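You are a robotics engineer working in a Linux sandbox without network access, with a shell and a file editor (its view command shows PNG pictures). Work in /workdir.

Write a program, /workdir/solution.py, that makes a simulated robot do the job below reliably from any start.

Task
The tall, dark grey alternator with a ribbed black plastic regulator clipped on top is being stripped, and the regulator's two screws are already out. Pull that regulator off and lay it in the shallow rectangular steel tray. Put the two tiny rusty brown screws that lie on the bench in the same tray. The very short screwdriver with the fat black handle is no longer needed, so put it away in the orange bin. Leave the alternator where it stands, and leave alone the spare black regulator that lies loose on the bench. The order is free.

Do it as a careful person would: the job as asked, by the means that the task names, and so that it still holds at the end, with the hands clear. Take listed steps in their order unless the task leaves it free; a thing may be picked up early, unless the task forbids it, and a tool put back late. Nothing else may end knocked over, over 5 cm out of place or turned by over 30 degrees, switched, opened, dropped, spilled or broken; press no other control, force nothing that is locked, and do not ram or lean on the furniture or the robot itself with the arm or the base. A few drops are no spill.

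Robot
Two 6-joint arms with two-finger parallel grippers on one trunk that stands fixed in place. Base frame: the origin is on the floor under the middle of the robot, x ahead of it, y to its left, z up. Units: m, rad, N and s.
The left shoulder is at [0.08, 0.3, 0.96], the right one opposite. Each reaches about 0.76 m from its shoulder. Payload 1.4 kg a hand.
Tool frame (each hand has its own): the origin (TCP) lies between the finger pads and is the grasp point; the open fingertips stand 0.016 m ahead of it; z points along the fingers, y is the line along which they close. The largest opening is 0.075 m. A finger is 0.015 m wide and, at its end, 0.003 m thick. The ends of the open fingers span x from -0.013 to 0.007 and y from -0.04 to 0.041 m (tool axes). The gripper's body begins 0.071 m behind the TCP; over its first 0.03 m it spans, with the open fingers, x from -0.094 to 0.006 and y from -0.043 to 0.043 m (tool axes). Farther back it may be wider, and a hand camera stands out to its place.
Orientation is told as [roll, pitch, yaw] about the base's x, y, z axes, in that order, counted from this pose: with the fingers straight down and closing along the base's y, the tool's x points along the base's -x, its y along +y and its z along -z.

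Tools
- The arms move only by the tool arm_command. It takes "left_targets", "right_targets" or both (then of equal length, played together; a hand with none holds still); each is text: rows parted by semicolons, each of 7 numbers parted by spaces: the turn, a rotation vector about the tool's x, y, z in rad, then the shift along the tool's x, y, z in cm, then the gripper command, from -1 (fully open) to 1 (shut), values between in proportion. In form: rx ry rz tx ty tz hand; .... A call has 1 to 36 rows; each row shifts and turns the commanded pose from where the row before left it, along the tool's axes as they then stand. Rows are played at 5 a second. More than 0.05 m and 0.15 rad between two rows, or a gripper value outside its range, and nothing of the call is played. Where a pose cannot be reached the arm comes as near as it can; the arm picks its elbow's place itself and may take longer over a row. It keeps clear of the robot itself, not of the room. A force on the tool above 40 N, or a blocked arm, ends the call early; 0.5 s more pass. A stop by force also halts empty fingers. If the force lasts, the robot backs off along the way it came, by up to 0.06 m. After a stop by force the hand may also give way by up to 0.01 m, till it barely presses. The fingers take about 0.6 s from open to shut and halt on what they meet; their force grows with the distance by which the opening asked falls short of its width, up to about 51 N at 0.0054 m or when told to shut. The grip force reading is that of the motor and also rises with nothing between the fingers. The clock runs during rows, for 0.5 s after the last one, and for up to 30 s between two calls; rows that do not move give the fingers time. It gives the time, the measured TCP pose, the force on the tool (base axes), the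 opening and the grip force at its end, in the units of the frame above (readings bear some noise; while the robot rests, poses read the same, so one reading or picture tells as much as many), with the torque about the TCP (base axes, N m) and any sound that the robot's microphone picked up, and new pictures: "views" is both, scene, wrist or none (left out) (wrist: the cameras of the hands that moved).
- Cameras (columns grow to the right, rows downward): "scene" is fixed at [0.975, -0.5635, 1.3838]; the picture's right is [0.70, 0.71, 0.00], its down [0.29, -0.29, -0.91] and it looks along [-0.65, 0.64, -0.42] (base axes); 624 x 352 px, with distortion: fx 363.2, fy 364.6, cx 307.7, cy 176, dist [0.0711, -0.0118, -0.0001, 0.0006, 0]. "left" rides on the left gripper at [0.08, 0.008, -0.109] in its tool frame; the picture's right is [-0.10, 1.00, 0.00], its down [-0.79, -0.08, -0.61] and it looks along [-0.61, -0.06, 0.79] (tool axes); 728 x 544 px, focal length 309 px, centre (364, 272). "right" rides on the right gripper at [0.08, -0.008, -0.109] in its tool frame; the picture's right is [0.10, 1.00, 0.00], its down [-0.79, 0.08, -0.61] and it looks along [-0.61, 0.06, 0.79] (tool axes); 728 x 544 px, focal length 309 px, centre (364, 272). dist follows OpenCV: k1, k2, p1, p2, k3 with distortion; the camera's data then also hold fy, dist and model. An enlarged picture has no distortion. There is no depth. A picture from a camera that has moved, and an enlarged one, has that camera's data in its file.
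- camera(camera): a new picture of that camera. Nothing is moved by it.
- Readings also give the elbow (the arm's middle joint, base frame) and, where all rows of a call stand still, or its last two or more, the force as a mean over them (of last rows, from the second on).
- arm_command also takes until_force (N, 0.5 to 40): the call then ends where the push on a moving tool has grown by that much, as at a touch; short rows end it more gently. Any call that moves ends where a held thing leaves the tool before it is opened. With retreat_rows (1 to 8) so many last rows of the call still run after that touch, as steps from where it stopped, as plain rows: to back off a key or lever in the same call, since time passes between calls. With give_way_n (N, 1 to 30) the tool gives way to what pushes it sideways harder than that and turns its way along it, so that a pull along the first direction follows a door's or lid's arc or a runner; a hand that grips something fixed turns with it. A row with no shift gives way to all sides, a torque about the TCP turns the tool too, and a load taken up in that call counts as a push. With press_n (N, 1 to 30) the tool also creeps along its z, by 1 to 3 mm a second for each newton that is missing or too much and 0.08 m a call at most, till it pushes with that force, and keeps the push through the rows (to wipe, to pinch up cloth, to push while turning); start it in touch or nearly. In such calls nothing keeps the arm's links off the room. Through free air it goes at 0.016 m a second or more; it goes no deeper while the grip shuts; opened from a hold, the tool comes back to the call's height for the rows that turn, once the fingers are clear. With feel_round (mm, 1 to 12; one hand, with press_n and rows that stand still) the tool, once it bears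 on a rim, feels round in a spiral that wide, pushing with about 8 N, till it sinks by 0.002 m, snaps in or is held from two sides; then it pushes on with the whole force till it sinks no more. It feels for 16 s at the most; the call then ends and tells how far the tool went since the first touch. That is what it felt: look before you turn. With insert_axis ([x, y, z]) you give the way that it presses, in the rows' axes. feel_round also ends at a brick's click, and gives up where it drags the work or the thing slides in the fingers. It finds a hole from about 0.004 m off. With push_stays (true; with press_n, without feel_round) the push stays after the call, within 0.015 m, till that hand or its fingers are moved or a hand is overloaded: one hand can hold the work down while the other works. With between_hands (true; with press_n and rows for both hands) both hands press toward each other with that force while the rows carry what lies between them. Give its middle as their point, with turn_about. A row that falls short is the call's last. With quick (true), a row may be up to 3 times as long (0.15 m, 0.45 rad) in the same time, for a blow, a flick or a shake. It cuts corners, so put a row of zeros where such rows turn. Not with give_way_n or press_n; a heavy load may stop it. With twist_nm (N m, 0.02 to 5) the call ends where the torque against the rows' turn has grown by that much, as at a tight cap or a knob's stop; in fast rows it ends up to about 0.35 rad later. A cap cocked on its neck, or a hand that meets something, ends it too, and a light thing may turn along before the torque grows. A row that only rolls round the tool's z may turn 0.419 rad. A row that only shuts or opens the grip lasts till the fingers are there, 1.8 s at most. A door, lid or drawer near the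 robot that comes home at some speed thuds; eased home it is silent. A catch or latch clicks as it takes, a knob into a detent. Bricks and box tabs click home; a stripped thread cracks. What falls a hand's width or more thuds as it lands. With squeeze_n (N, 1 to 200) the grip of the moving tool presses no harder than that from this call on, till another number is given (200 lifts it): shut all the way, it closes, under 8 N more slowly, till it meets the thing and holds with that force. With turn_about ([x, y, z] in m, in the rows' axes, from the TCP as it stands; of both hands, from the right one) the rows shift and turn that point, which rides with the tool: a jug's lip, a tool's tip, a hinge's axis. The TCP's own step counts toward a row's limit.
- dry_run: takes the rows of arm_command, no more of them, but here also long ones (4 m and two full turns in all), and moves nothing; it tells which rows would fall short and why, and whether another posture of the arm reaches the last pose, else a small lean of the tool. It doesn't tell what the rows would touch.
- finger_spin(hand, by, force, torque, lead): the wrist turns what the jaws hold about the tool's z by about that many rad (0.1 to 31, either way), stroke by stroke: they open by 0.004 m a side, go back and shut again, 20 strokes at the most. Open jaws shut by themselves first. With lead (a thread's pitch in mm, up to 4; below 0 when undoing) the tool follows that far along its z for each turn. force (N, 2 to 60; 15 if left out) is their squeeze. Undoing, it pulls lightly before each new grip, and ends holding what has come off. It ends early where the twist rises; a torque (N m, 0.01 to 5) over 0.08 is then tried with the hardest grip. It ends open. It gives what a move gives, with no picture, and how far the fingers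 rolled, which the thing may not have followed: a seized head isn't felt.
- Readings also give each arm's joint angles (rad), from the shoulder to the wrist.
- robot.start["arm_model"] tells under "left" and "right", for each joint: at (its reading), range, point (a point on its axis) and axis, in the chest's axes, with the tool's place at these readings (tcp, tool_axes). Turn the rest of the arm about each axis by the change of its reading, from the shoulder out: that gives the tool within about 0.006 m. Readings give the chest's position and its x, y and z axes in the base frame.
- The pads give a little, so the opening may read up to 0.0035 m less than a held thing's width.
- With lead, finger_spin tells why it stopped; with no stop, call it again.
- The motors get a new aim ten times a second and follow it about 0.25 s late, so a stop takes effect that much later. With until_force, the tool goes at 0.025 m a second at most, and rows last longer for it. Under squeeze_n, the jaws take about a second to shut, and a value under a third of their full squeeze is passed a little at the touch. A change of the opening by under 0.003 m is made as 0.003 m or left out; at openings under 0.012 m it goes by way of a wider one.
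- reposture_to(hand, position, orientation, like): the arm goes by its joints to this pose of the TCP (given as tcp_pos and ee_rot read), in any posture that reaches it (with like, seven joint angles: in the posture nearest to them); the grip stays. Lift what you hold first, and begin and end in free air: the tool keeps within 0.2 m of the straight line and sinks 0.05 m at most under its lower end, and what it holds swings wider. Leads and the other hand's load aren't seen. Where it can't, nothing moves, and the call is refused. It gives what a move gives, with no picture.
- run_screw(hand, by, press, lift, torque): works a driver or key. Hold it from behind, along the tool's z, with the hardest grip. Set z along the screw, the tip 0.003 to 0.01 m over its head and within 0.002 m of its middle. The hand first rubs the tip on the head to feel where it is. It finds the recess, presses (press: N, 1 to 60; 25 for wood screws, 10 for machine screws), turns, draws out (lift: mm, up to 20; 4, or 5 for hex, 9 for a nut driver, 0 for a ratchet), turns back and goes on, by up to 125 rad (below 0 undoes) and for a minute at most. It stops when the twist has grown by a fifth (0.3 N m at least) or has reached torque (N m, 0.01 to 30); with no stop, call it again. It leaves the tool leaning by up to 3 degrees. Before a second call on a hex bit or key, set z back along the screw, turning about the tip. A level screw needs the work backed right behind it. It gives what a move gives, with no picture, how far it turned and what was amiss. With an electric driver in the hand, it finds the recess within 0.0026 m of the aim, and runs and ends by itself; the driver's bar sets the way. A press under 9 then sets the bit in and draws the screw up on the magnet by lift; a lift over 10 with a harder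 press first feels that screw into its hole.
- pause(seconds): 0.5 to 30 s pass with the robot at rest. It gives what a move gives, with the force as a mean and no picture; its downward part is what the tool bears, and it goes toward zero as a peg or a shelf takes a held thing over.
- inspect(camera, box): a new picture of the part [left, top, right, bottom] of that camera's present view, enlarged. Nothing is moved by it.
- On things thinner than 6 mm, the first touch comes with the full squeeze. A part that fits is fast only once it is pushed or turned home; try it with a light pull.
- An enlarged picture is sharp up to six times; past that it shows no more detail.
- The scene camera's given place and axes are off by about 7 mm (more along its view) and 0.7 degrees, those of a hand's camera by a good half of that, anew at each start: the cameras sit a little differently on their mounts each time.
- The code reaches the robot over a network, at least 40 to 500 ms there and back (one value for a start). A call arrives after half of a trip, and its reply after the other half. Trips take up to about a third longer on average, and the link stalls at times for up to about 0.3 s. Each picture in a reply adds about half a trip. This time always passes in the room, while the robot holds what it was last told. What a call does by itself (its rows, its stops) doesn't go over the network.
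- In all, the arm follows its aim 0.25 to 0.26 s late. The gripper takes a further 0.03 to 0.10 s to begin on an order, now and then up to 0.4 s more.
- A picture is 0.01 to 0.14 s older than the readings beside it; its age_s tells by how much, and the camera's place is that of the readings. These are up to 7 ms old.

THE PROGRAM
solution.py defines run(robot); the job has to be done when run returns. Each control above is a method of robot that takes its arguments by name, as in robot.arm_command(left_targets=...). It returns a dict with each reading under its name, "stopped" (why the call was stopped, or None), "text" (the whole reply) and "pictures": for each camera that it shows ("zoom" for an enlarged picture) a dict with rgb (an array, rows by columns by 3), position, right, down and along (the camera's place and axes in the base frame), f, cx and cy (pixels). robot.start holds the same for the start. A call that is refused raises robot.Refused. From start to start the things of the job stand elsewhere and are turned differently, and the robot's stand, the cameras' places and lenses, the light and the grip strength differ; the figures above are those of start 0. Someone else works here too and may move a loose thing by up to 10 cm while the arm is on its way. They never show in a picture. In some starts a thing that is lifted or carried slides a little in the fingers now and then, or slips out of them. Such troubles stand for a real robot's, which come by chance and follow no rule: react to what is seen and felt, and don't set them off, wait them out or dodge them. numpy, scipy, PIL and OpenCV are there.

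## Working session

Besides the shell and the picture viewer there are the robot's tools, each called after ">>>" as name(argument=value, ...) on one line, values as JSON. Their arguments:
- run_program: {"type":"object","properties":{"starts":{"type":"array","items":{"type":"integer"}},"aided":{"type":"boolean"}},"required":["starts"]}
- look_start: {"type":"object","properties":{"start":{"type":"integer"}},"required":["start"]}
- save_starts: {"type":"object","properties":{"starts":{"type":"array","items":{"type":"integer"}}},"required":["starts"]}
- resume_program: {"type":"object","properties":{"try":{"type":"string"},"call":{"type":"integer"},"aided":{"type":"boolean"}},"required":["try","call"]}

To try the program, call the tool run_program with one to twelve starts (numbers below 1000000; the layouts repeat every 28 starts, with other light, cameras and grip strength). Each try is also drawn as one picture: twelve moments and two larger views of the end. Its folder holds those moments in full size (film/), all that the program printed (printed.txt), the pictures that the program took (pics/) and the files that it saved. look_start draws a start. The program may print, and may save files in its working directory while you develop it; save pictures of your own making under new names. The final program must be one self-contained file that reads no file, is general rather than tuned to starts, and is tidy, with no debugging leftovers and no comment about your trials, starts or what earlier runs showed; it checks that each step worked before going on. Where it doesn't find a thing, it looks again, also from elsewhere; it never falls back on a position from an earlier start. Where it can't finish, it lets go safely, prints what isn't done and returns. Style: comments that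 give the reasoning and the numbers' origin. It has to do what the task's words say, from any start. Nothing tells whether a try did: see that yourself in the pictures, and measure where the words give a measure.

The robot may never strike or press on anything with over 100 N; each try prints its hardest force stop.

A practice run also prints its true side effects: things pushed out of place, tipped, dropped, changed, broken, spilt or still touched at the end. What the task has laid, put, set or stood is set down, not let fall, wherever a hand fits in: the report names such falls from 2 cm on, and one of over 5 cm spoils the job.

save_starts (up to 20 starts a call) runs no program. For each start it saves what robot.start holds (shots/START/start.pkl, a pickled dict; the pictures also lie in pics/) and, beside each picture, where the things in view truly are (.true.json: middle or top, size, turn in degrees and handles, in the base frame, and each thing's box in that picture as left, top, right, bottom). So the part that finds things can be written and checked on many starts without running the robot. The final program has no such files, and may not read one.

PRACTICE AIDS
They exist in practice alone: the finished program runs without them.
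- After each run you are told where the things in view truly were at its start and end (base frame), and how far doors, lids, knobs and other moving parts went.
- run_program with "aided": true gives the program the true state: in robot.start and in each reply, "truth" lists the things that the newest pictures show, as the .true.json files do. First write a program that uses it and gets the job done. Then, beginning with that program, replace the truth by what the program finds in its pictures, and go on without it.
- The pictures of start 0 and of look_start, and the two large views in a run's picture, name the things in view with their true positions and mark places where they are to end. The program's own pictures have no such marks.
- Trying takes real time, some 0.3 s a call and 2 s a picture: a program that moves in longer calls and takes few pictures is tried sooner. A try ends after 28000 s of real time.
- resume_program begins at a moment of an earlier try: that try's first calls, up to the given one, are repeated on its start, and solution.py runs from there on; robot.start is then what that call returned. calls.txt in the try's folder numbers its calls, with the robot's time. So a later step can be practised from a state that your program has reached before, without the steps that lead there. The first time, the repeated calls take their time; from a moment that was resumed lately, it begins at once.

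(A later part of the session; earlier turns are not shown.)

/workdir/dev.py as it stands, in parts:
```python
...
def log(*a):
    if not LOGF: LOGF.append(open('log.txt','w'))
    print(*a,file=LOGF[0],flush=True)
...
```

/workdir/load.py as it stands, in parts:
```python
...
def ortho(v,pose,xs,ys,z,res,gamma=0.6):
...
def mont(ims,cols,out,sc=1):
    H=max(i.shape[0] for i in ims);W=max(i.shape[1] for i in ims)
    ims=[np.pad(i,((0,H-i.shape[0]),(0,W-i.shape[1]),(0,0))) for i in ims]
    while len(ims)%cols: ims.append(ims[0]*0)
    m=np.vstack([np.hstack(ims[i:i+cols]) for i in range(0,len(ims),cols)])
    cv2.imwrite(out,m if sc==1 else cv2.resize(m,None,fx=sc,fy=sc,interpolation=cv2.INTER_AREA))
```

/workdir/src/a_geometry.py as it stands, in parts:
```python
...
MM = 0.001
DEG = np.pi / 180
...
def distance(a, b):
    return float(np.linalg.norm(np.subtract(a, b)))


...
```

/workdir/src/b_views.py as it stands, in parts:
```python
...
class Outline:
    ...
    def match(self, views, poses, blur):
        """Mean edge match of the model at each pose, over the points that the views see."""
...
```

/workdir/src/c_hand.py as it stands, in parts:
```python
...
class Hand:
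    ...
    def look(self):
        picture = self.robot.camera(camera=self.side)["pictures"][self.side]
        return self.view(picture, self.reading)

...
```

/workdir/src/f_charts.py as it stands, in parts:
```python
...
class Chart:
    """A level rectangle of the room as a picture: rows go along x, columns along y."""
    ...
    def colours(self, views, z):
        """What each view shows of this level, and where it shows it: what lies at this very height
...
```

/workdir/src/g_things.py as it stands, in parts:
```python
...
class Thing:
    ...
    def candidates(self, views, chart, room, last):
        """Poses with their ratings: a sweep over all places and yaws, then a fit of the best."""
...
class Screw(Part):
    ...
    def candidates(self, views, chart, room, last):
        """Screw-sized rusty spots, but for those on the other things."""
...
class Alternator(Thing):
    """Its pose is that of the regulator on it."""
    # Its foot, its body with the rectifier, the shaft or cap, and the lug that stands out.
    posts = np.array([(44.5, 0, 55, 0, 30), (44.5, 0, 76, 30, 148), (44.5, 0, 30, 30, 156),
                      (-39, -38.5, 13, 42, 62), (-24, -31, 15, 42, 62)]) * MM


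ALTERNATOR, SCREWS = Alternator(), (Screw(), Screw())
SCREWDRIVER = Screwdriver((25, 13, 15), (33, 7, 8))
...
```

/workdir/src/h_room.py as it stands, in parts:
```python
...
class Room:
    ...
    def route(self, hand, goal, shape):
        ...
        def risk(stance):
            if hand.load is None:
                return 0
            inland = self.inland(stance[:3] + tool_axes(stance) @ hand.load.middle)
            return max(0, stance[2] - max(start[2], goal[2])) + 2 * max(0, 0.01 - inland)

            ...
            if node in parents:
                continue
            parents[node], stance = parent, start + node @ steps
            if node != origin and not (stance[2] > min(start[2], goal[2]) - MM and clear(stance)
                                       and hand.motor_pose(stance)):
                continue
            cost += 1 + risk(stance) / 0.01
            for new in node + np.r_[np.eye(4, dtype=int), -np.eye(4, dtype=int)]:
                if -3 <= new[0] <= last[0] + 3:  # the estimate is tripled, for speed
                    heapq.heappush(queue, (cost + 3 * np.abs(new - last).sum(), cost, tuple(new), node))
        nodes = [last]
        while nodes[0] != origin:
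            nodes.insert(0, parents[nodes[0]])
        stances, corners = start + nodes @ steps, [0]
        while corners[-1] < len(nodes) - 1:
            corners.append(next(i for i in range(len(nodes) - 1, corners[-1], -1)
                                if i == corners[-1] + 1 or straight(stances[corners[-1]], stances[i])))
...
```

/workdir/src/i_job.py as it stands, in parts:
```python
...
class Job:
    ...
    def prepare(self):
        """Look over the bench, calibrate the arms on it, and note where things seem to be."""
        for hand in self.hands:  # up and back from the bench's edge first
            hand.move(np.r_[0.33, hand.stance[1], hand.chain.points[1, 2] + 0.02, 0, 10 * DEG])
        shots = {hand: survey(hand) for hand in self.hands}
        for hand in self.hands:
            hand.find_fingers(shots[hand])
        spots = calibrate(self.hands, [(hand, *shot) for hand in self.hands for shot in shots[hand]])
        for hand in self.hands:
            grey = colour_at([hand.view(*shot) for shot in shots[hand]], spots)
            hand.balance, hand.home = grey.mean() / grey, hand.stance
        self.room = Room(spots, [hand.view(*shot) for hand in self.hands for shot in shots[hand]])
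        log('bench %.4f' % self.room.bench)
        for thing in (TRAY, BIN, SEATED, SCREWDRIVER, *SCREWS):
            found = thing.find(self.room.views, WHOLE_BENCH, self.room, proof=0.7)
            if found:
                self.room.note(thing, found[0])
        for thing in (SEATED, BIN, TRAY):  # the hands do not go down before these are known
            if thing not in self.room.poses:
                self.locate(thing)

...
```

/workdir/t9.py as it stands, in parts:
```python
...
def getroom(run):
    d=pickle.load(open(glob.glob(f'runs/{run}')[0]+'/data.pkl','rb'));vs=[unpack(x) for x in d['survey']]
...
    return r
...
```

```bash
cd /workdir && cat src/a_geometry.py src/b_views.py src/c_hand.py
```

```text
import heapq
import itertools

import cv2
import numpy as np
from scipy.optimize import least_squares
from scipy.sparse import coo_matrix
from scipy.sparse.csgraph import connected_components
from scipy.spatial.transform import Rotation

MM = 0.001
DEG = np.pi / 180
UP = np.array([0.0, 0.0, 1.0])
FINGERS_DOWN = np.diag([-1.0, 1.0, -1.0])  # the tool's axes at roll = pitch = yaw = 0


class Trouble(Exception):
    """A step did not work; the text says what was seen or felt."""


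# ---------------------------------------------------------------- geometry

def turn(vector):
    return cv2.Rodrigues(np.asarray(vector, float))[0]


def turn_vector(matrix):
    return Rotation.from_matrix(matrix).as_rotvec()


def nearest_rotation(columns):
    return Rotation.from_matrix(np.array(columns, float).T).as_matrix()


def unit(vectors):
    return vectors / (np.linalg.norm(vectors, axis=-1, keepdims=True) + 1e-12)


def distance(a, b):
    return float(np.linalg.norm(np.subtract(a, b)))


def wrap(angle, period=2 * np.pi):
    return (angle + period / 2) % period - period / 2


def tool_axes(stance):
    """A stance is [x, y, z, heading, lean]: the fingertips' middle, with the fingers leaning from
    straight down toward a heading. They close level, across it."""
    return turn([0, 0, stance[3]]) @ turn([0, -stance[4], 0]) @ FINGERS_DOWN


def raised(stance, height):
    return stance + np.r_[0, 0, height, 0, 0]


def backed_off(stance, way):
    return stance - np.r_[way * tool_axes(stance)[:, 2], 0, 0]


def placed(points, poses):
    """Points (n, 3) of a thing at each pose [x, y, z, yaw] of (..., 4): gives (..., n, 3)."""
    poses = np.asarray(poses, float)[..., None, :]
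    c, s = np.cos(poses[..., 3]), np.sin(poses[..., 3])
    x, y, z = np.asarray(points, float).reshape(-1, 3).T
    return np.stack([c * x - s * y, s * x + c * y, z + 0 * c], -1) + poses[..., :3]


def in_frame(points, pose):
    """The reverse of placed, for one pose."""
    return (np.asarray(points) - pose[:3]) @ turn([0, 0, pose[3]])


def moved_along(pose, before, now):
    """The pose or stance that is to a thing's new pose what this one was to its old pose."""
    return np.r_[placed(in_frame(pose[:3], before), now)[0], pose[3] + now[3] - before[3], pose[4:]]


def grid(*axes):
    return np.array(list(itertools.product(*axes)), float)


def wedge(first, last):
    """Corners of a block between two level rectangles, each (x from, to, y from, to, z)."""
    return np.array([grid(end[:2], end[2:4], end[4:]) for end in (first, last)]).reshape(8, 3)


def filled(corners, spacing):
    """Points all over a wedge's faces."""
    block = corners.reshape(2, 2, 2, 3)
    lengths = [np.linalg.norm(np.diff(block, axis=i), axis=-1).max() for i in range(3)]
    shares = grid(*[np.linspace(0, 1, 2 + int(length / spacing)) for length in lengths])
    u, v, w = (np.c_[1 - s, s] for s in shares[(shares % 1 == 0).any(1)].T)
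    return np.einsum("ni,nj,nk,ijkc->nc", u, v, w, block)


def climb(score, start, steps, rounds=4):
    """Pattern search for the top of score, which rates many candidates at once."""
    best = np.array(start, float)
    moves = np.unique(grid(*[(-s, 0, s) for s in steps]), axis=0)
    for _ in range(rounds):
        for _ in range(6):
            rating = score(best + moves)
            move = moves[rating.argmax()]
            best = best + move
            if not move.any():
                break
        moves = moves / 2
    return best, float(rating.max())


class Kinematics:
    """An arm's joint chain as robot.start describes it."""

    def __init__(self, model, chest):
        self.joints = [i for i, (low, high) in enumerate(model["range"]) if high > low]
        self.home = np.array(model["at"])[self.joints]
        self.limits = np.array(model["range"])[self.joints]
        self.points = np.array(model["point"])[self.joints] + chest
        self.axes = unit(np.array(model["axis"])[self.joints])
        self.tcp = np.array(model["tcp"]) + chest
        self.tool = nearest_rotation(model["tool_axes"])
        self.shoulder = self.points[0]

    def forward(self, angles):
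        """The TCP, the tool's axes, and a point and the axis of each joint."""
        axes, shift, pivots, spins = np.eye(3), np.zeros(3), [], []
        for point, axis, change in zip(self.points, self.axes, angles - self.home):
            pivots.append(axes @ point + shift)
            spins.append(axes @ axis)
            axes = axes @ turn(axis * change)
            shift = pivots[-1] - axes @ point
        return axes @ self.tcp + shift, axes @ self.tool, np.array(pivots), np.array(spins)

    def inverse(self, position, axes, angles, zeros=0):
        """Joint angles for a pose by damped Newton steps, or None if it is out of reach."""
        lever = 0.2  # about the hand's length: weighs radians against metres
        for _ in range(30):
            tcp, tool, pivots, spins = self.forward(angles)
            miss = np.r_[position - tcp, lever * turn_vector(axes @ tool.T)]
            if np.linalg.norm(miss) < 0.1 * MM:
                return angles
            jacobian = np.c_[np.cross(spins, tcp - pivots), lever * spins].T
            step = jacobian.T @ np.linalg.solve(jacobian @ jacobian.T + 2e-5 * np.eye(6), miss)
            step *= min(1, 0.4 / np.abs(step).max())
            angles = np.clip(angles + step - zeros, *(self.limits + [0.03, -0.03]).T) + zeros
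        return None


# ---------------------------------------------------------------- pictures

def edge_field(grey, blur):
    """Edge direction as a doubled-angle vector of length 0..1, so light-to-dark and dark-to-light
    count alike and clutter averages to zero. On the logarithm, black parts show their edges too."""
    smooth = cv2.GaussianBlur(np.log(grey + 25), (0, 0), blur)
    gx, gy = (cv2.Sobel(smooth, cv2.CV_32F, *d) * blur / 8 for d in ((1, 0), (0, 1)))
    size = np.hypot(gx, gy) + 1e-6
    weight = 1 / (size * (size + 0.06))  # half weight at a step of about 15 %
    return np.dstack([(gx * gx - gy * gy) * weight, 2 * gx * gy * weight])


def sample(image, pixels):
    flat = pixels.reshape(-1, 1, 2).astype(np.float32)
    parts = [cv2.remap(image, flat[i:i + 30000], None, cv2.INTER_LINEAR)  # remap's size limit
             for i in range(0, len(flat), 30000)]
    return np.concatenate(parts).reshape(pixels.shape[:-1] + image.shape[2:])


class View:
    """A hand camera's picture and where it was taken from."""

    def __init__(self, picture, axes, place, balance=1.0):
        self.rgb = np.clip(picture["rgb"][..., :3] * balance + 0.5, 0, 255).astype(np.uint8)
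        self.grey = self.rgb.mean(2, dtype=np.float32)
        self.axes, self.place, self.focal = axes, place, picture["f"]
        self.centre = np.array([picture["cx"], picture["cy"]]) - 0.5  # pixel i spans i..i+1
        self.clear = np.ones(self.grey.shape, np.float32)
        self.fields = {}

    def hide(self, points):
        """Leave out what a convex block in front of the camera covers."""
        outline = cv2.convexHull(np.clip(self.pixels(points), -9999, 9999).astype(np.int32))
        cv2.fillConvexPoly(self.clear, outline, 0)
        cv2.polylines(self.clear, [outline], True, 0, 9)
        self.fields.clear()

    def pixels(self, points):
        local = (points - self.place) @ self.axes
        return local[..., :2] / np.maximum(local[..., 2:], 0.01) * self.focal + self.centre

    def rays(self, pixels):
        flat = (np.asarray(pixels, float) - self.centre) / self.focal
        return unit(np.concatenate([flat, np.ones_like(flat[..., :1])], -1) @ self.axes.T)

    def sees(self, points):
        return sample(self.clear, self.pixels(points))

    def field(self, blur):
        if blur not in self.fields:
            self.fields[blur] = edge_field(self.grey, blur) * self.clear[..., None]
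        return self.fields[blur]

    def edge_match(self, points, tangents, blur):
        """For each model point: 1 on a strong edge that runs its way, -1 on one across it."""
        pixels = self.pixels(points)
        du, dv = np.moveaxis(unit(self.pixels(points + 0.1 * MM * tangents) - pixels), -1, 0)
        field = sample(self.field(blur), pixels)
        return field[..., 0] * (dv * dv - du * du) - field[..., 1] * 2 * du * dv


class Outline:
    """Edges of a model as evenly spaced points with their directions."""

    def __init__(self, lines, spacing):
        points, tangents = [], []
        for line in map(np.array, lines):
            for a, b in zip(line[:-1], line[1:]):
                count = max(1, round(distance(a, b) / spacing))
                points += [a + (b - a) * (i + 0.5) / count for i in range(count)]
                tangents += [unit(b - a)] * count
        self.points, self.tangents = np.array(points), np.array(tangents)

    def match(self, views, poses, blur):
        """Mean edge match of the model at each pose, over the points that the views see."""
        points = placed(self.points, poses)
        tangents = placed(self.tangents, np.asarray(poses) * [0, 0, 0, 1])
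        total = sum(v.edge_match(points, tangents, blur).sum(-1) for v in views)
        seen = sum(v.sees(points).sum(-1) for v in views)
        return total / np.maximum(seen, 0.7 * len(self.points))


# ---------------------------------------------------------------- hands

# What the motors cannot read, as hand pictures showed it: the links sag by so many rad per metre
# of the hand's lever, and trail the motors by a little play.
SAG = np.array([0, 0.029, 0.004, 0.047, 0.013, 0.021])
PLAY = np.array([0.14, 0.04, 0.02, 0, 0.09, 0.04]) * DEG
WIDEST = 0.075
# The fingertips' middle, and the edges of an open finger that its camera sees (tool axes).
TIP = np.array([0.002, 0, 0.016])
FINGER_EDGES = [
    [(7, 38.2, 14.7), (7, 39.3, 14.7), (7, 41.4, 5), (7, 43.4, -8), (7, 47.5, -20),
     (7, 54.1, -35), (7, 60.2, -50)],
    [(-3, 37.5, 16), (-8, 36.9, 8), (-12.9, 36.5, 0), (-20.4, 36.3, -12), (-28.4, 36.4, -25)]]


def gripper_blocks(opening):
    """In tool axes: two fingers and the body behind them, as the task and the pictures give them."""
    half = opening / 2 / MM
    finger = wedge((-3, 7, half, half + 3, 16), (-60, 7, half, half + 29, -56))
    wide = max(43, half + 29)
    body = wedge((-80, 7, -wide, wide, -56), (-94, 7, -wide, wide, -71))
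    case = wedge((-94, 7, -wide, wide, -71), (-94, 7, -wide, wide, -105))
    return [part * MM for part in (finger, finger * [1, -1, 1], body, case)]


def gripper_points(opening):
    """The whole hand from its fingertips, with the wrist and the camera on its stalk."""
    behind = [wedge((-80, 15, -45, 45, -105), (-60, 30, -45, 45, -200)) * MM,
              wedge((7, 92, -22, 22, -98), (7, 102, -22, 22, -135)) * MM]
    return np.concatenate([filled(part, 0.007) for part in gripper_blocks(opening)[:2]]
                          + [filled(part, 0.015) for part in gripper_blocks(opening)[2:] + behind]) - TIP


class Reading:
    """One arm's readings at one moment."""

    def __init__(self, reply, side, chain, before=None):
        self.position = np.array(reply[side + "_tcp_pos"], float)
        self.axes = Rotation.from_euler("xyz", reply[side + "_ee_rot"]).as_matrix() @ FINGERS_DOWN
        self.opening = reply[side + "_opening"]
        self.force = np.array(reply[side + "_ft_force"], float)
        # The pose reads steadier than the joints do, so the angles are refined from it.
        told = np.array(reply[side + "_joint angles"], float)[chain.joints]
        refined = chain.inverse(self.position, self.axes, told)
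        self.angles = told if refined is None else refined
        self.slack = np.zeros(6) if before is None else np.clip(
            before.slack - (self.angles - before.angles), -PLAY, PLAY)


class Hand:
    """An arm with its gripper and camera. Poses are true ones, as far as it is calibrated."""

    def __init__(self, robot, side):
        self.robot, self.side = robot, side
        self.chain = Kinematics(robot.start["arm_model"][side], robot.start["chest position"])
        self.errors = np.zeros(12)  # joint zeros, the arm's foot, the camera's turn on its mount
        self.mount_shift = np.zeros(3)
        self.balance = np.ones(3)  # takes the camera's colour cast out
        self.reading = Reading(robot.start, side, self.chain)
        self.aim = self.reading.position, self.reading.axes
        self.grip = 1 - 2 * min(self.reading.opening / WIDEST, 1)
        self.home = self.load = None

    def bend(self, angles):
        tcp, _, pivots, spins = self.chain.forward(angles)
        weight_at = (tcp + 2 * pivots[4]) / 3
        return self.errors[:6] + SAG * (np.cross(weight_at - pivots, -UP) * spins).sum(1)

    def true_pose(self, reading):
        read = self.chain.forward(reading.angles)
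        true = self.chain.forward(reading.angles + self.bend(reading.angles) + reading.slack)
        return (reading.position + true[0] - read[0] + self.errors[6:9],
                true[1] @ read[1].T @ reading.axes)

    @property
    def stance(self):
        position, axes = self.true_pose(self.reading)
        heading = np.arctan2(-axes[0, 1], axes[1, 1])
        lean = np.arctan2(axes[:2, 2] @ [np.cos(heading), np.sin(heading)], -axes[2, 2])
        return np.r_[position + axes @ TIP, heading, lean]

    def camera_pose(self, picture, reading):
        """The mount's turn is taken about the fingertips, since the camera sees where they are."""
        position, axes = self.true_pose(reading)
        given_axes, given_place = self.given_mount(picture, reading)
        twist = turn(self.errors[9:])
        place = TIP + twist @ (given_place + self.mount_shift - TIP)
        return axes @ twist @ given_axes, position + axes @ place

    @staticmethod
    def given_mount(picture, reading):
        axes = nearest_rotation([picture["right"], picture["down"], picture["along"]])
        return reading.axes.T @ axes, reading.axes.T @ (picture["position"] - reading.position)

    def view(self, picture, reading):
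        view = View(picture, *self.camera_pose(picture, reading), self.balance)
        position, axes = self.true_pose(reading)
        for corners in gripper_blocks(reading.opening):
            view.hide(position + corners @ axes.T)
        return view

    def find_fingers(self, shots):
        """Shift the camera on its mount till the open fingers' model lies on their edges, which
        are the only ones to stay put from picture to picture."""
        lines = [np.array(line) * MM * [1, side, 1] for line in FINGER_EDGES for side in (1, -1)]
        fingers = Outline(lines, 1.5 * MM)
        views = [View(picture, *self.given_mount(picture, reading)) for picture, reading in shots]
        span = np.arange(-12, 12.1, 1.5) * MM  # three times the stated error of the mount
        trials = grid(span, span, span, [0])
        best = trials[fingers.match(views[:3], trials, 2).argmax()]
        best, rating = climb(lambda p: fingers.match(views, p, 1), best, [0.8 * MM] * 3 + [0])
        self.mount_shift = -best[:3]
        return rating

    def motor_pose(self, stance):
        """The pose as the motors would read it with the hand truly in this stance, if in reach."""
        axes = tool_axes(stance)
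        angles = self.chain.inverse(stance[:3] - axes @ TIP - self.errors[6:9], axes,
                                    self.reading.angles, self.errors[:6])
        return None if angles is None else self.chain.forward(angles - self.bend(angles))[:2]

    def reaches(self, stance):
        """With room to spare, as the arm gives up a little before it is fully stretched."""
        outward = unit(backed_off(stance, 0.2)[:3] - self.chain.shoulder)
        return self.motor_pose(stance + np.r_[0.015 * outward, 0, 0]) is not None

    def send(self, position, axes, speed, rest=0, **options):
        """Play straight rows from the commanded pose to this one; returns the reply."""
        (start, now), rows = self.aim, []
        spin = turn_vector(now.T @ axes)
        count = int(np.ceil(max(distance(position, start) / (0.2 * speed),
                                np.linalg.norm(spin) / 0.1, 1)))
        count = min(count, 36 - rest)
        for _ in range(count):
            rows.append([*spin / count, *100 * now.T @ (position - start) / count, self.grip])
            now = now @ turn(spin / count)
        rows += [[0] * 6 + [self.grip]] * rest
        text = "; ".join(" ".join(f"{value:.5f}" for value in row) for row in rows)
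        reply = self.robot.arm_command(**{self.side + "_targets": text, "views": "none", **options})
        self.reading = Reading(reply, self.side, self.chain, self.reading)
        self.aim = position, axes
        log("STOPPED", reply["stopped"], reply["clock"]) if reply["stopped"] else None
        # A stop or a row out of reach leaves the command where the arm got to.
        if reply["stopped"] or distance(position, self.reading.position) > 0.02:
            self.aim = self.reading.position, self.reading.axes
        return reply

    def move(self, stance, speed=0.12, **options):
        target = self.motor_pose(stance)
        if target is None:
            raise Trouble(f"the {self.side} arm does not reach {np.round(stance[:3], 3)}")
        return self.send(*target, speed, **options)

    def creep(self, stance, tolerance=MM):
        """Friction leaves the arm up to 5 mm off: command it further by what is missing. The arm
        is as stiff as 1 N a mm, so with the command 9 mm ahead at most, it meets things gently."""
        still = 0
        for _ in range(8):
            before = self.stance[:3]
            miss = stance[:3] - before
            log('   creep', miss * 1e3, (self.aim[0] - self.reading.position) * 1e3, self.reading.force)
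            if np.abs(miss).max() < tolerance or still == 2:
                break
            lead = np.clip(self.aim[0] + 0.9 * miss - self.reading.position, -0.009, 0.009)
            self.send(self.reading.position + lead, self.aim[1], 0.025)
            still = still + 1 if distance(before, self.stance[:3]) < 0.3 * MM else 0
        return stance[:3] - self.stance[:3]

    def set_opening(self, opening, **options):
        self.grip = 1 - 2 * opening / WIDEST
        self.send(*self.aim, 0.02, rest=3, **options)

    def look(self):
        picture = self.robot.camera(camera=self.side)["pictures"][self.side]
        return self.view(picture, self.reading)

    def zoom(self, view, point, radius):
        """An enlarged picture of what lies round a point that the last view shows."""
        middle = view.pixels(np.asarray(point, float))
        size = np.array(view.grey.shape[::-1])
        half = np.clip(view.focal * radius / distance(point, view.place), 50, 250) * size / size[1]
        middle = np.clip(middle, half, size - half)
        box = [int(edge) for edge in np.r_[middle - half, middle + half]]
        picture = self.robot.inspect(camera=self.side, box=box)["pictures"]["zoom"]
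        return self.view(picture, self.reading)
```

```bash
cd /workdir && cat t9.py t12.py t13.py sv.py lg.sh exp_drop.py plan.txt dry.py; cat load.py
```

```text
exec(open('load.py').read())
def getroom(run):
    d=pickle.load(open(glob.glob(f'runs/{run}')[0]+'/data.pkl','rb'));vs=[unpack(x) for x in d['survey']]
    r=Room.__new__(Room);P=d['points'];r.bench=d['bench'];r.front=np.percentile(P[:,0],2);r.first_views=r.views=vs;r.poses={};r.posts={}
    return r
def looks(run,*ns): return [unpack(pickle.load(open(glob.glob(f'runs/{run}/[lz]oo[km]{n:02d}.pkl')[0],'rb'))) for n in ns]
__name__='x'
exec(open('dry.py').read().replace("exec(open('load.py').read())","__name__='__main__';exec(open('load.py').read());__name__='x'"))
stub();find0=Thing.find
for s in map(int,sys.argv[1:]):
    Thing.find=find0;log=lambda *a:None
    job=setup(sorted(glob.glob(f'runs/01[34]_start{s}/data.pkl'))[-1],s);nofind();room=job.room
    for sc in SCREWS: room.clear_away(sc)
    W[0]=.026;hand=job.hands[0];job.pick(hand,SCREWDRIVER,SCREWDRIVER)
    rt=Room.route
    def route(self,hand,goal,shape):
        t=time.time();st=hand.stance;r=rt(self,hand,goal,shape)
        if hand.load is not None:
            P=np.concatenate([np.linspace(a,b,2+int(distance(a[:3],b[:3])/.002)) for a,b in zip([st]+r[:-1],r)])
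            inl=np.array([self.inland(p[:3]+tool_axes(p)@hand.load.middle) for p in P])
            print(s,hand.side,'t %.1f len %d min inland %.0f, mm under 5: %d, top %.0f'%(time.time()-t,2*len(P),inl.min()*1e3,2*(inl<.005).sum(),(P[:,2].max()-self.bench)*1e3))
            for p in [st]+r: print('    ',np.r_[p[:3]*1e3-[self.front*1e3,0,self.bench*1e3],p[3:]/DEG])
        return r
    Room.route=route
    job.advance(SCREWDRIVER);job.advance(SCREWDRIVER);Room.route=rt
__name__='x'
exec(open('dry.py').read().replace("exec(open('load.py').read())","__name__='__main__';exec(open('load.py').read());__name__='x'"))
stub();find0=Thing.find
for s in map(int,sys.argv[1:]):
    Thing.find=find0;log=lambda *a:None
    job=setup(sorted(glob.glob(f'runs/01[34]_start{s}/data.pkl'))[-1],s);nofind();room=job.room
    for sc in SCREWS: room.clear_away(sc)
    W[0]=.026;hand=job.hands[0];job.pick(hand,SCREWDRIVER,SCREWDRIVER);sh=job.shape(hand);ax=room.posts[ALTERNATOR][0]
    print(s,'axis inland',(ax[0]-room.front)*1e3)
    for lean in (28,36,44,52,60):
        row=[]
        for hd in range(0,-106,-15):
            worst=99
            for y in ax[1]+np.arange(-.04,.09,.02):
                best=-99
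                for x in np.arange(.05,-.04,-.003):
                    st=np.r_[room.front+x,y,room.bench+.045,hd*DEG,lean*DEG]
                    if room.clearance(raised(st,-DROOP),sh)>.009:
                        if hand.motor_pose(st): best=room.inland(st[:3]+tool_axes(st)@hand.load.middle)*1e3
                        break
                worst=min(worst,best)
            row.append(worst)
        print(lean,np.round(row))
# sv.py run cols scale names... : montage of saved views
exec(open('load.py').read())
ims=[]
for n in sys.argv[4:]:
    st,n=n.split(':') if ':' in n else ('*',n);run=glob.glob('runs/%s_start%s'%(sys.argv[1],st))[0]
    f=glob.glob(f'{run}/[lz]oo[km]{n}.pkl')[0];v=unpack(pickle.load(open(f,'rb')))
    im=draw(v,[],None,gamma=.75);im=cv2.resize(im,(728,544));cv2.putText(im,f[9:-4],(5,25),0,.9,(0,255,255),2);ims.append(im)
mont(ims,int(sys.argv[2]),'v/a.png',float(sys.argv[3]))
#!/bin/sh
# brief log: lg.sh RUN_startS
grep -e '==' -e TROUBLE -e STOPPED -e grip -e 'find screw' -e 'find regul' -e 'find fallen' runs/$1/log.txt | cut -c1-${2:-100}

def run(robot):
    import os
    plan=open('/workdir/plan.txt').read().split();open('/workdir/plan.txt','w').write(' '.join(plan[1:]));at=float(plan[0]);print('drop at',at)
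    job=Job(robot);job.prepare();room=job.room;hand=job.hands[1]
    mv=Hand.move;done=[0]
    class Out(Exception): pass
    def move(self,stance,speed=0.12,**o):
        if self.load is not None:
            d=distance(self.stance[:3],stance[:3])
            if done[0]+d>at*MM:
                mv(self,self.stance+(stance-self.stance)*(at*MM-done[0])/d,speed)
                print('at',self.stance[:3]*1e3)
                self.set_opening(.06);robot.pause(seconds=1);self.set_opening(0);raise Out
            done[0]+=d
        return mv(self,stance,speed,**o)
    Hand.move=move
    try: job.advance(REGULATOR)
    except Out: pass
    Hand.move=mv;p=hand.load.pose_below(hand.stance,room.bench);hand.load=None
    hand.move(raised(hand.stance,.03));hand.set_opening(.075)
    log('=====');job.look_at(room.poses[SEATED]);job.look_at(np.r_[p[0]-.02,min(p[1],room.poses[SEATED][1]-.1),room.bench+.018]);job.park()
# offline check of planning with a kinematic stand-in for the robot
exec(open('load.py').read())
def setup(f,s):
    D=pickle.load(open(f,'rb'));rb=fake(s);job=Job(rb);P=D['points'];S=[unpack(v) for v in D['survey']]
    P=P[on_bench(P,MM)]
    if 'balanced' not in D:
        for V in(S[:7],S[7:]):
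            c=colour_at(V,P)
            for v in V: v.rgb=np.clip(v.rgb*(c.mean()/c),0,255).astype(np.uint8)
    job.room=Room(P,S)
    for t in (TRAY,BIN,SEATED,SCREWDRIVER,*SCREWS): job.room.note(t,t.find(S,WHOLE_BENCH,job.room,.7)[0])
    for h,m in zip(job.hands,(-1,1)):
        h.home=np.r_[.35,-.3*m,1.07,0,22*DEG];h.move(h.home)
    return job
def move(self,stance,speed=0,**o):
    ax=tool_axes(stance);a=self.chain.inverse(stance[:3]-ax@TIP,ax,self.reading.angles)
    if a is None: raise Trouble('no reach')
    self.reading.angles=a;self._st=np.array(stance);return {'stopped':None}
def stub():
    Hand.move=move;Hand.stance=property(lambda s:s._st);Hand.creep=lambda s,st:(move(s,st),np.zeros(3))[1]
    def so(s,o,**k): s.reading.opening=o if o else W[0]
    Hand.set_opening=so;Hand.look=lambda s:1;Hand.zoom=lambda *a:None
    Job.confirm=lambda s,h,t:True
W=[0]
def nofind(): Thing.find=lambda s,v,a,room,proof=1:[room.poses[s]] if s in room.poses else []
if __name__=='__main__':
  stub();s=int(sys.argv[1]);job=setup(sorted(glob.glob(f'runs/*_start{s}/data.pkl'))[-1],s);nofind()
  for w,p in zip((.009,.009,.026,.04),(*SCREWS,SCREWDRIVER,REGULATOR)):
    W[0]=w;t0=time.time();print(job.put_away(p));print('time %.1f'%(time.time()-t0))
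  job.park()
import glob,pickle,time,sys,json
for f in sorted(glob.glob('/workdir/src/*.py'))+['/workdir/dev.py']: exec(compile(open(f).read(),f,'exec'))
log=print
class Fake: pass
def fake(s=0):
    rb=Fake();rb.start=pickle.load(open(f'/workdir/shots/{s}/start.pkl','rb'));return rb
def ortho(v,pose,xs,ys,z,res,gamma=0.6):
    X,Y=np.meshgrid(np.arange(xs[1],xs[0],-res),np.arange(ys[1],ys[0],-res),indexing='ij')
    P=placed(np.stack([X,Y,0*X+z],-1).reshape(-1,3)*MM,pose).reshape(X.shape+(3,))
    im=(255*(sample(v.rgb,v.pixels(P))/255)**gamma).astype(np.uint8)[...,::-1].copy()
    st=10 if res<0.5 else 50
    for x in range(-900,900,st):
        r=int((xs[1]-x)/res);c=int((ys[1]-x)/res)
        for y in range(-900,900,st): cv2.circle(im,(int((ys[1]-y)/res),r),1,(0,255,255),-1)
        cv2.putText(im,str(x),(0,r),0,.35,(0,255,255));cv2.putText(im,str(x),(c,10),0,.35,(0,255,255))
    return im
def draw(v,lines,pose,im=None,col=(0,255,0),gamma=.6,flip=True):
    if im is None: im=(255*(v.rgb/255)**gamma).astype(np.uint8)[...,::-1].copy()
    for l in lines:
        px=v.pixels(placed(np.array(l),pose))
        cv2.polylines(im,[np.round(np.clip(px,-2000,2000)*8).astype(np.int32)],False,col,1,cv2.LINE_AA,3)
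    return im[::-1,::-1].copy() if flip else im
def mont(ims,cols,out,sc=1):
    H=max(i.shape[0] for i in ims);W=max(i.shape[1] for i in ims)
    ims=[np.pad(i,((0,H-i.shape[0]),(0,W-i.shape[1]),(0,0))) for i in ims]
    while len(ims)%cols: ims.append(ims[0]*0)
    m=np.vstack([np.hstack(ims[i:i+cols]) for i in range(0,len(ims),cols)])
    cv2.imwrite(out,m if sc==1 else cv2.resize(m,None,fx=sc,fy=sc,interpolation=cv2.INTER_AREA))
```

```bash
cd /workdir && cp -r src old/src_ctx5a && python3 - <<'E'
import re
p='src/g_things.py';s=open(p).read()
a=s.index("    # Its foot, its body with the rectifier");b=s.index("ALTERNATOR, SCREWS =")
s=s[:a]+'''    # Its foot, its drum, the shaft or cap, the regulator's socket, a lug, and four bolts' bosses.
    posts = np.array([(44.5, 0, 55, 0, 30), (44.5, 0, 68, 30, 148), (44.5, 0, 30, 30, 156),
                      (-19, 0, 13, 120, 144), (-39, -38.5, 13, 42, 62), (-24, -31, 15, 42, 62)]
                     + [(44.5 + 70 * np.cos(a), 70 * np.sin(a), 8, 40, 100)
                        for a in np.arange(29, 360, 90) * DEG]) * MM


'''+s[b:]
open(p,'w').write(s)
E
python3 t13.py 2 0 && python3 t12.py 2 3 0 4
```

```text
2 axis inland 136.09053073549538
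28 [-17. -17. -11. -10.  -9.  -2.   8.  -3.]
36 [-15. -18. -12.  -5.  -1.   1.   8.   0.]
44 [-13. -16.  -9.  -2.   8.   6.   8.   1.]
52 [-11. -14.  -7.  -0.  10.  12.   8.   1.]
60 [-3. -6. -2.  5. 10. 12.  8.  1.]
0 axis inland 139.89208336709552
28 [-17. -17. -11.  -7.  -6.   1.  11.   0.]
36 [-15. -18. -12.  -2.   5.   4.  11.   0.]
44 [-16. -16.  -9.  -2.   8.   9.  11.   1.]
52 [-14. -14.  -7.  -0.  13.  12.  11. -99.]
60 [ -6.  -6.   1.   5.  13.  15.  11. -99.]
2 left t 1.3 len 344 min inland -5, mm under 5: 110, top 46
     [139.8 230.5  43.3   0.   28. ]
     [ 24.3 110.7  44.5  -5.2  33.2]
     [15.5 93.  44.6 -5.8 33.8]
     [ -2.1  35.3  45.  -52.7  35.7]
     [ 11.6 -26.9  45.4 -39.4  37.4]
     [  2.8 -44.7  45.5 -10.   38. ]
2 right t 0.3 len 238 min inland 22, mm under 5: 0, top 111
     [ 20.6 -47.8  41.9 -10.   32. ]
     [ 28.2 -74.6  61.   -8.7  29.4]
     [  61.5 -190.8  100.3   12.1   18.1]
     [  64.  -199.7  103.3   12.6   17.2]
     [  79.4 -253.3  111.5    0.2   12. ]
3 left t 1.0 len 322 min inland -3, mm under 5: 104, top 46
     [121.9 284.8  43.3   0.   28. ]
     [ 21.5 148.3  44.9  -5.5  36.8]
     [  0.8  72.9  45.6 -53.1  40.9]
     [  6.    7.7  46.2 -10.   44. ]
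3 right t 0.2 len 236 min inland 27, mm under 5: 0, top 107
     [ 27.    4.   40.4 -10.   36. ]
     [ 31.8 -13.8  55.9  -9.1  35.6]
     [  67.9 -147.3  107.2   -2.6   32.3]
     [  82.3 -200.7  103.7    0.    31. ]
0 left t 1.2 len 350 min inland -12, mm under 5: 120, top 44
     [145.7 240.4  43.3  -1.1  28. ]
     [ 37.2 130.7  43.8  -0.6  29.9]
     [11.8 78.1 44.  -0.4 30.6]
     [ -8.8  12.4  44.2 -45.1  31.5]
     [ 10.3 -40.   44.4   0.   32. ]
0 right t 0.2 len 240 min inland 5, mm under 5: 0, top 108
     [  4.5 -40.   41.9   0.   32. ]
     [  58.  -186.7   97.6   14.6   24.9]
     [  70.6 -221.2  108.4   -0.4   23.2]
     [  80.1 -247.1  106.4   -0.5   22. ]
4 left t 2.6 len 350 min inland -13, mm under 5: 148, top 44
     [141.3 187.9  43.3  -1.1  28. ]
     [14.7 63.1 43.9 -0.5 30.1]
     [ -9.9 -34.3  44.2 -45.2  31.4]
     [  4.9 -96.   44.4   0.   32. ]
4 right t 0.2 len 234 min inland 21, mm under 5: 0, top 109
     [ 19.5 -96.   43.3   0.   28. ]
     [  65.1 -237.4   99.2   15.2   17.6]
     [  67.9 -246.3  102.    15.2   16.9]
     [  85.  -299.3  109.2    0.2   13. ]
```

```bash
cd /workdir && python3 - <<'E'
p='src/h_room.py';s=open(p).read()
s=s.replace("+ 2 * max(0, 0.01 - inland)","+ 5 * max(0, 0.012 - inland)")
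s=s.replace("if -3 <= new[0] <= last[0] + 3:  # the estimate is tripled, for speed","if -3 <= new[0] <= last[0] + 3 and abs(new[3]) <= 4:  # estimate tripled, for speed")
open(p,'w').write(s)
E
python3 t12.py 2 3 0 4 | grep -v right | head -60
```

```text
2 left t 15.5 len 354 min inland -3, mm under 5: 36, top 75
     [139.8 230.5  43.3   0.   28. ]
     [ 24.3 110.7  44.5  -5.2  33.2]
     [15.5 93.  44.6 -5.8 33.8]
     [ 11.1  84.1  44.7 -51.1  34.1]
     [ 11.5  -4.7  75.2 -68.7  36.7]
     [  2.8 -44.7  45.5 -10.   38. ]
     [ 20.6 -47.8  41.9 -10.   32. ]
     [ 28.2 -74.6  61.   -8.7  29.4]
     [  61.5 -190.8  100.3   12.1   18.1]
     [  64.  -199.7  103.3   12.6   17.2]
     [  79.4 -253.3  111.5    0.2   12. ]
3 left t 1.6 len 320 min inland -0, mm under 5: 74, top 55
     [121.9 284.8  43.3   0.   28. ]
     [ 21.5 148.3  44.9  -5.5  36.8]
     [  8.3  90.8  55.4 -67.4  39.9]
     [  6.    7.7  46.2 -10.   44. ]
     [ 27.    4.   40.4 -10.   36. ]
     [ 31.8 -13.8  55.9  -9.1  35.6]
     [  67.9 -147.3  107.2   -2.6   32.3]
     [  82.3 -200.7  103.7    0.    31. ]
0 left t 12.1 len 372 min inland 5, mm under 5: 0, top 74
     [145.7 240.4  43.3  -1.1  28. ]
     [ 37.2 130.7  43.8  -0.6  29.9]
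     [16.  86.9 44.  -0.4 30.5]
     [ 11.8  78.1  64.  -45.4  30.6]
     [ 12.9  34.4  74.1 -45.2  31.1]
     [ 13.4  12.5  74.2 -60.2  31.4]
     [ 10.3 -40.   44.4   0.   32. ]
     [  4.5 -40.   41.9   0.   32. ]
     [  58.  -186.7   97.6   14.6   24.9]
     [  70.6 -221.2  108.4   -0.4   23.2]
     [  80.1 -247.1  106.4   -0.5   22. ]
4 left t 15.0 len 372 min inland -0, mm under 5: 68, top 74
     [141.3 187.9  43.3  -1.1  28. ]
     [ 19.   71.9  43.8 -15.5  30. ]
     [ 10.9  32.1  64.  -45.4  30.5]
     [ 20.9 -16.4  74.1 -45.3  31. ]
     [  3.9 -51.8  74.2 -45.1  31.5]
     [  4.9 -96.   44.4   0.   32. ]
     [ 19.5 -96.   43.3   0.   28. ]
     [  65.1 -237.4   99.2   15.2   17.6]
     [  67.9 -246.3  102.    15.2   16.9]
     [  85.  -299.3  109.2    0.2   13. ]
```

```bash
cd /workdir && sed -i 's/+ 5 \* max(0, 0.012 - inland)/+ 3 * max(0, 0.01 - inland)/' src/h_room.py && python3 t12.py 2 3 0 4 | grep left; python3 sv.py 016 3 0.55 4:07 4:08 4:09; grep -n -e 'find screw' -e look0 runs/016_start4/log.txt | head -20
```

```text
2 left t 1.4 len 344 min inland -5, mm under 5: 110, top 46
3 left t 0.8 len 322 min inland -3, mm under 5: 104, top 46
0 left t 2.7 len 350 min inland -12, mm under 5: 120, top 44
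4 left t 7.9 len 348 min inland -8, mm under 5: 142, top 44
6:  find screwdriver 14 0.65 [526 187 897] 0 | 0.03 [522 342 897] -18 | 0.01 [616  48 897] 87
7:  find screw 14 0.72 [ 402 -116  889] 0 | 0.56 [ 400 -183  889] 0 | 0.25 [ 501 -446  889] 0
8:  find screw 14 0.56 [ 400 -183  889] 0 | 0.25 [ 501 -446  889] 0 | 0.23 [ 482 -438  889] 0
12:   look01 right
15:   look02 right
18:   look03 right
20:  find screw 3 0.96 [ 401 -116  889] 0 | 0.09 [ 494 -125  889] 0 | 0.07 [ 398 -247  889] 0
24:   look04 right
28:  find screw 1 1.23 [ 404 -115  889] 0 | 0.02 [ 457 -165  889] 0 | 0.02 [ 457 -144  889] 0
42:   look06 right
53:   look07 right
56:   look08 right
59:   look09 right
62:  find screw 3 0.14 [ 462 -189  889] -0 | 0.08 [ 400 -252  889] -0 | 0.07 [ 546 -128  889] -0
64:  find screw 14 0.72 [ 461 -187  889] -0 | 0.35 [ 499 -444  889] -0 | 0.23 [480 352 889] -0
76:  find screw 3 0.23 [ 461 -188  889] -0 | 0.09 [ 550 -126  889] -0 | 0.08 [383 -49 889] -0
87:  find screw 3 0.28 [ 486 -440  889] -0 | 0.10 [ 448 -434  889] -0 | 0.06 [ 424 -355  889] -0
99:  find screw 3 0.29 [ 462 -188  889] -0 | 0.25 [ 551 -125  889] -0 | 0.08 [544 -62 889] -0
111:  find screw 3 0.43 [ 461 -187  889] -0 | 0.30 [ 497 -444  889] -0 | 0.26 [ 482 -438  889] -0
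122:  find screw 3 0.32 [ 460 -187  889] -0 | 0.13 [ 709 -253  889] -0 | 0.13 [ 617 -235  889] -0
```

View /workdir/v/a.png

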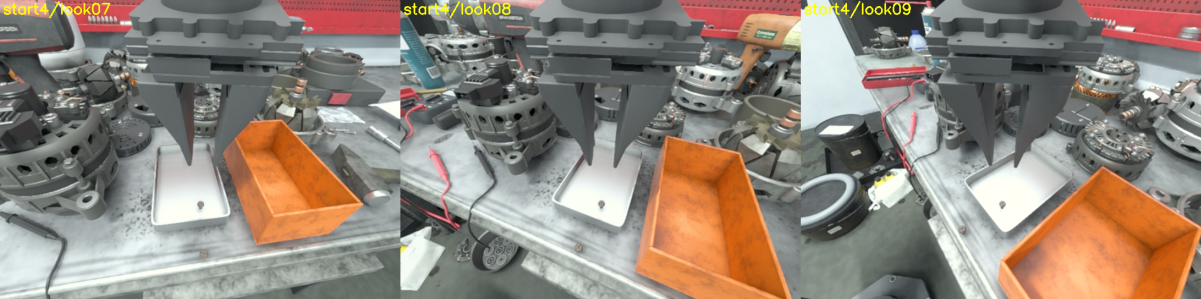

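```bash
cd /workdir && cat > t14.py <<'E'
exec(open('t9.py').read())
def cues(colours,step):
    own = np.log(cv2.GaussianBlur(colours, (0, 0), 1.2 * MM / step) + 8)
    around = np.log(cv2.medianBlur(colours.astype(np.uint8), 2 * round(0.016 / step) + 1) + 8.0)
    red, yellow = own[..., 0] - own[..., 1], own[..., 1] - own[..., 2]
    return own,around,np.array([(around - own).mean(2) / 0.25, (yellow - around[..., 1] + around[..., 2]) / 0.035,
                red / 0.03, (0.24 - red) / 0.06, (0.22 - yellow) / 0.06,(0.45 - np.ptp(around, axis=2)) / 0.1])
np.set_printoptions(precision=2)
room=getroom('016_start4')
for xy in ((.462,-.188),(.400,-.183)):
  ch=Chart(*around(np.array(xy),.04),MM)
  for v in looks('016_start4',7,8,9):
    c,s=ch.colours([v],room.bench+.008);o,a,q=cues(c[0],MM)
    print(xy,np.exp(o[38:43,38:43].mean((0,1)))-8,np.exp(a[40,40])-8,q[:,38:43,38:43].mean((1,2)))
ims=[ortho(v,np.r_[.462,-.188,room.bench,0],(-30,30),(-30,30),8,.2,1) for v in looks('016_start4',7,8,9)]+[ortho(v,np.r_[.40,-.183,room.bench,0],(-30,30),(-30,30),8,.2,1) for v in looks('016_start4',7,8,9)]
mont(ims,3,'v/a.png')
E
python3 t14.py
```

```text
(0.462, -0.188) [130.89 125.72 118.78] [242. 251. 242.] [2.57 0.51 1.26 3.37 2.78 4.11]
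(0.462, -0.188) [130.05 124.63 117.21] [247. 255. 242.] [2.65 0.22 1.34 3.33 2.71 4.  ]
(0.462, -0.188) [162.67 160.94 153.83] [255. 255. 242.] [ 1.75 -0.22  0.34  3.83  2.95  3.99]
(0.4, -0.183) [128.2  120.9  110.64] [150. 160. 158.] [1.01 1.98 1.84 3.08 2.28 3.92]
(0.4, -0.183) [127.96 121.49 111.33] [158. 169. 165.] [1.19 1.77 1.63 3.19 2.3  3.85]
(0.4, -0.183) [122.05 116.62 107.74] [171. 182. 178.] [1.65 1.53 1.42 3.29 2.43 3.9 ]
```

View /workdir/v/a.png

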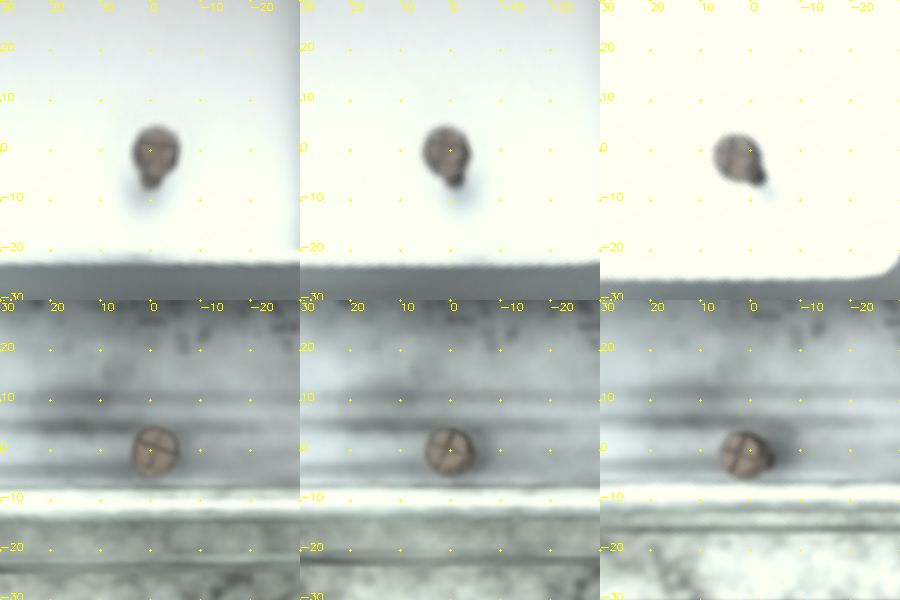

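```bash
cd /workdir && python3 - <<'E'
p='src/i_job.py';s=open(p).read()
s=s.replace("            hand.balance, hand.home = grey.mean() / grey, hand.stance\n","            # No channel is dimmed, so that overexposed white stays white.\n            hand.balance, hand.home = grey.max() / grey, hand.stance\n")
open(p,'w').write(s)
E
cat > t15.py <<'E'
exec(open('t9.py').read())
import re,os
log=lambda *a:None
for run in sorted(glob.glob('runs/01[46]_start*')):
    run=run[5:];room=getroom(run);ls=[];n=0
    top=np.max([v.rgb.reshape(-1,3).max(0) for v in room.views[7:]],0)
    out=[]
    for l in open(f'runs/{run}/log.txt'):
        m=re.match(r'\s+look(\d+)',l)
        if m: ls.append(int(m[1]))
        m=re.match(r'\s+find screw 3 (\S+) \[\s*(\S+)\s+(\S+)',l)
        if m and n<5:
            n+=1;xy=np.array([float(m[2]),float(m[3])])*MM;vs=looks(run,*ls[-3:])
            for v in vs: v.rgb=np.clip(v.rgb*(255/top),0,255).astype(np.uint8)
            c=SCREWS[0].candidates(vs,Chart(*around(xy,.04),MM),room,None)
            c=[r for p,r in c if distance(p[:2],xy)<.005]
            out.append('%s->%.2f(%d,%d)'%(m[1],max(c+[0]),*(xy*1e3)))
    print(run,top,*out)
E
python3 t15.py
```

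```text
014_start2 [251 254 255] 0.87->0.88(415,-54) 0.86->0.87(462,-139) 0.87->0.88(397,-169) 0.85->0.87(461,-110)
014_start3 [244 255 255] 0.88->0.89(519,-1) 0.90->0.90(564,-85) 0.89->0.91(504,-33) 0.86->0.86(559,-54)
014_start4 [255 255 240]
016_start13 [251 254 255] 1.32->0.89(443,-4) 0.84->0.84(503,-84) 1.32->0.89(448,-107) 0.86->0.87(507,-54)
016_start4 [255 255 242] 0.96->0.64(401,-116) 0.14->0.17(462,-189) 0.23->0.24(461,-188) 0.28->0.28(486,-440) 0.29->0.31(462,-188)
016_start7 [246 255 255] 1.34->0.90(498,-115) 1.35->0.90(498,-115) 1.36->0.90(498,-115) 1.36->0.91(498,-115) 0.74->0.73(581,-86)
```

```bash
cd /workdir && sed -i 's|v.rgb\*(255/top)|v.rgb*(255/top.min())|' t15.py && python3 t15.py
```

```text
014_start2 [251 254 255] 0.87->0.87(415,-54) 0.86->0.87(462,-139) 0.87->0.88(397,-169) 0.85->0.86(461,-110)
014_start3 [244 255 255] 0.88->0.88(519,-1) 0.90->0.90(564,-85) 0.89->0.89(504,-33) 0.86->0.86(559,-54)
014_start4 [255 255 240]
016_start13 [251 254 255] 1.32->0.88(443,-4) 0.84->0.84(503,-84) 1.32->0.88(448,-107) 0.86->0.86(507,-54)
016_start4 [255 255 242] 0.96->0.64(401,-116) 0.14->0.52(462,-189) 0.23->0.53(461,-188) 0.28->0.27(486,-440) 0.29->0.60(462,-188)
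016_start7 [246 255 255] 1.34->0.90(498,-115) 1.35->0.90(498,-115) 1.36->0.90(498,-115) 1.36->0.90(498,-115) 0.74->0.73(581,-86)
```

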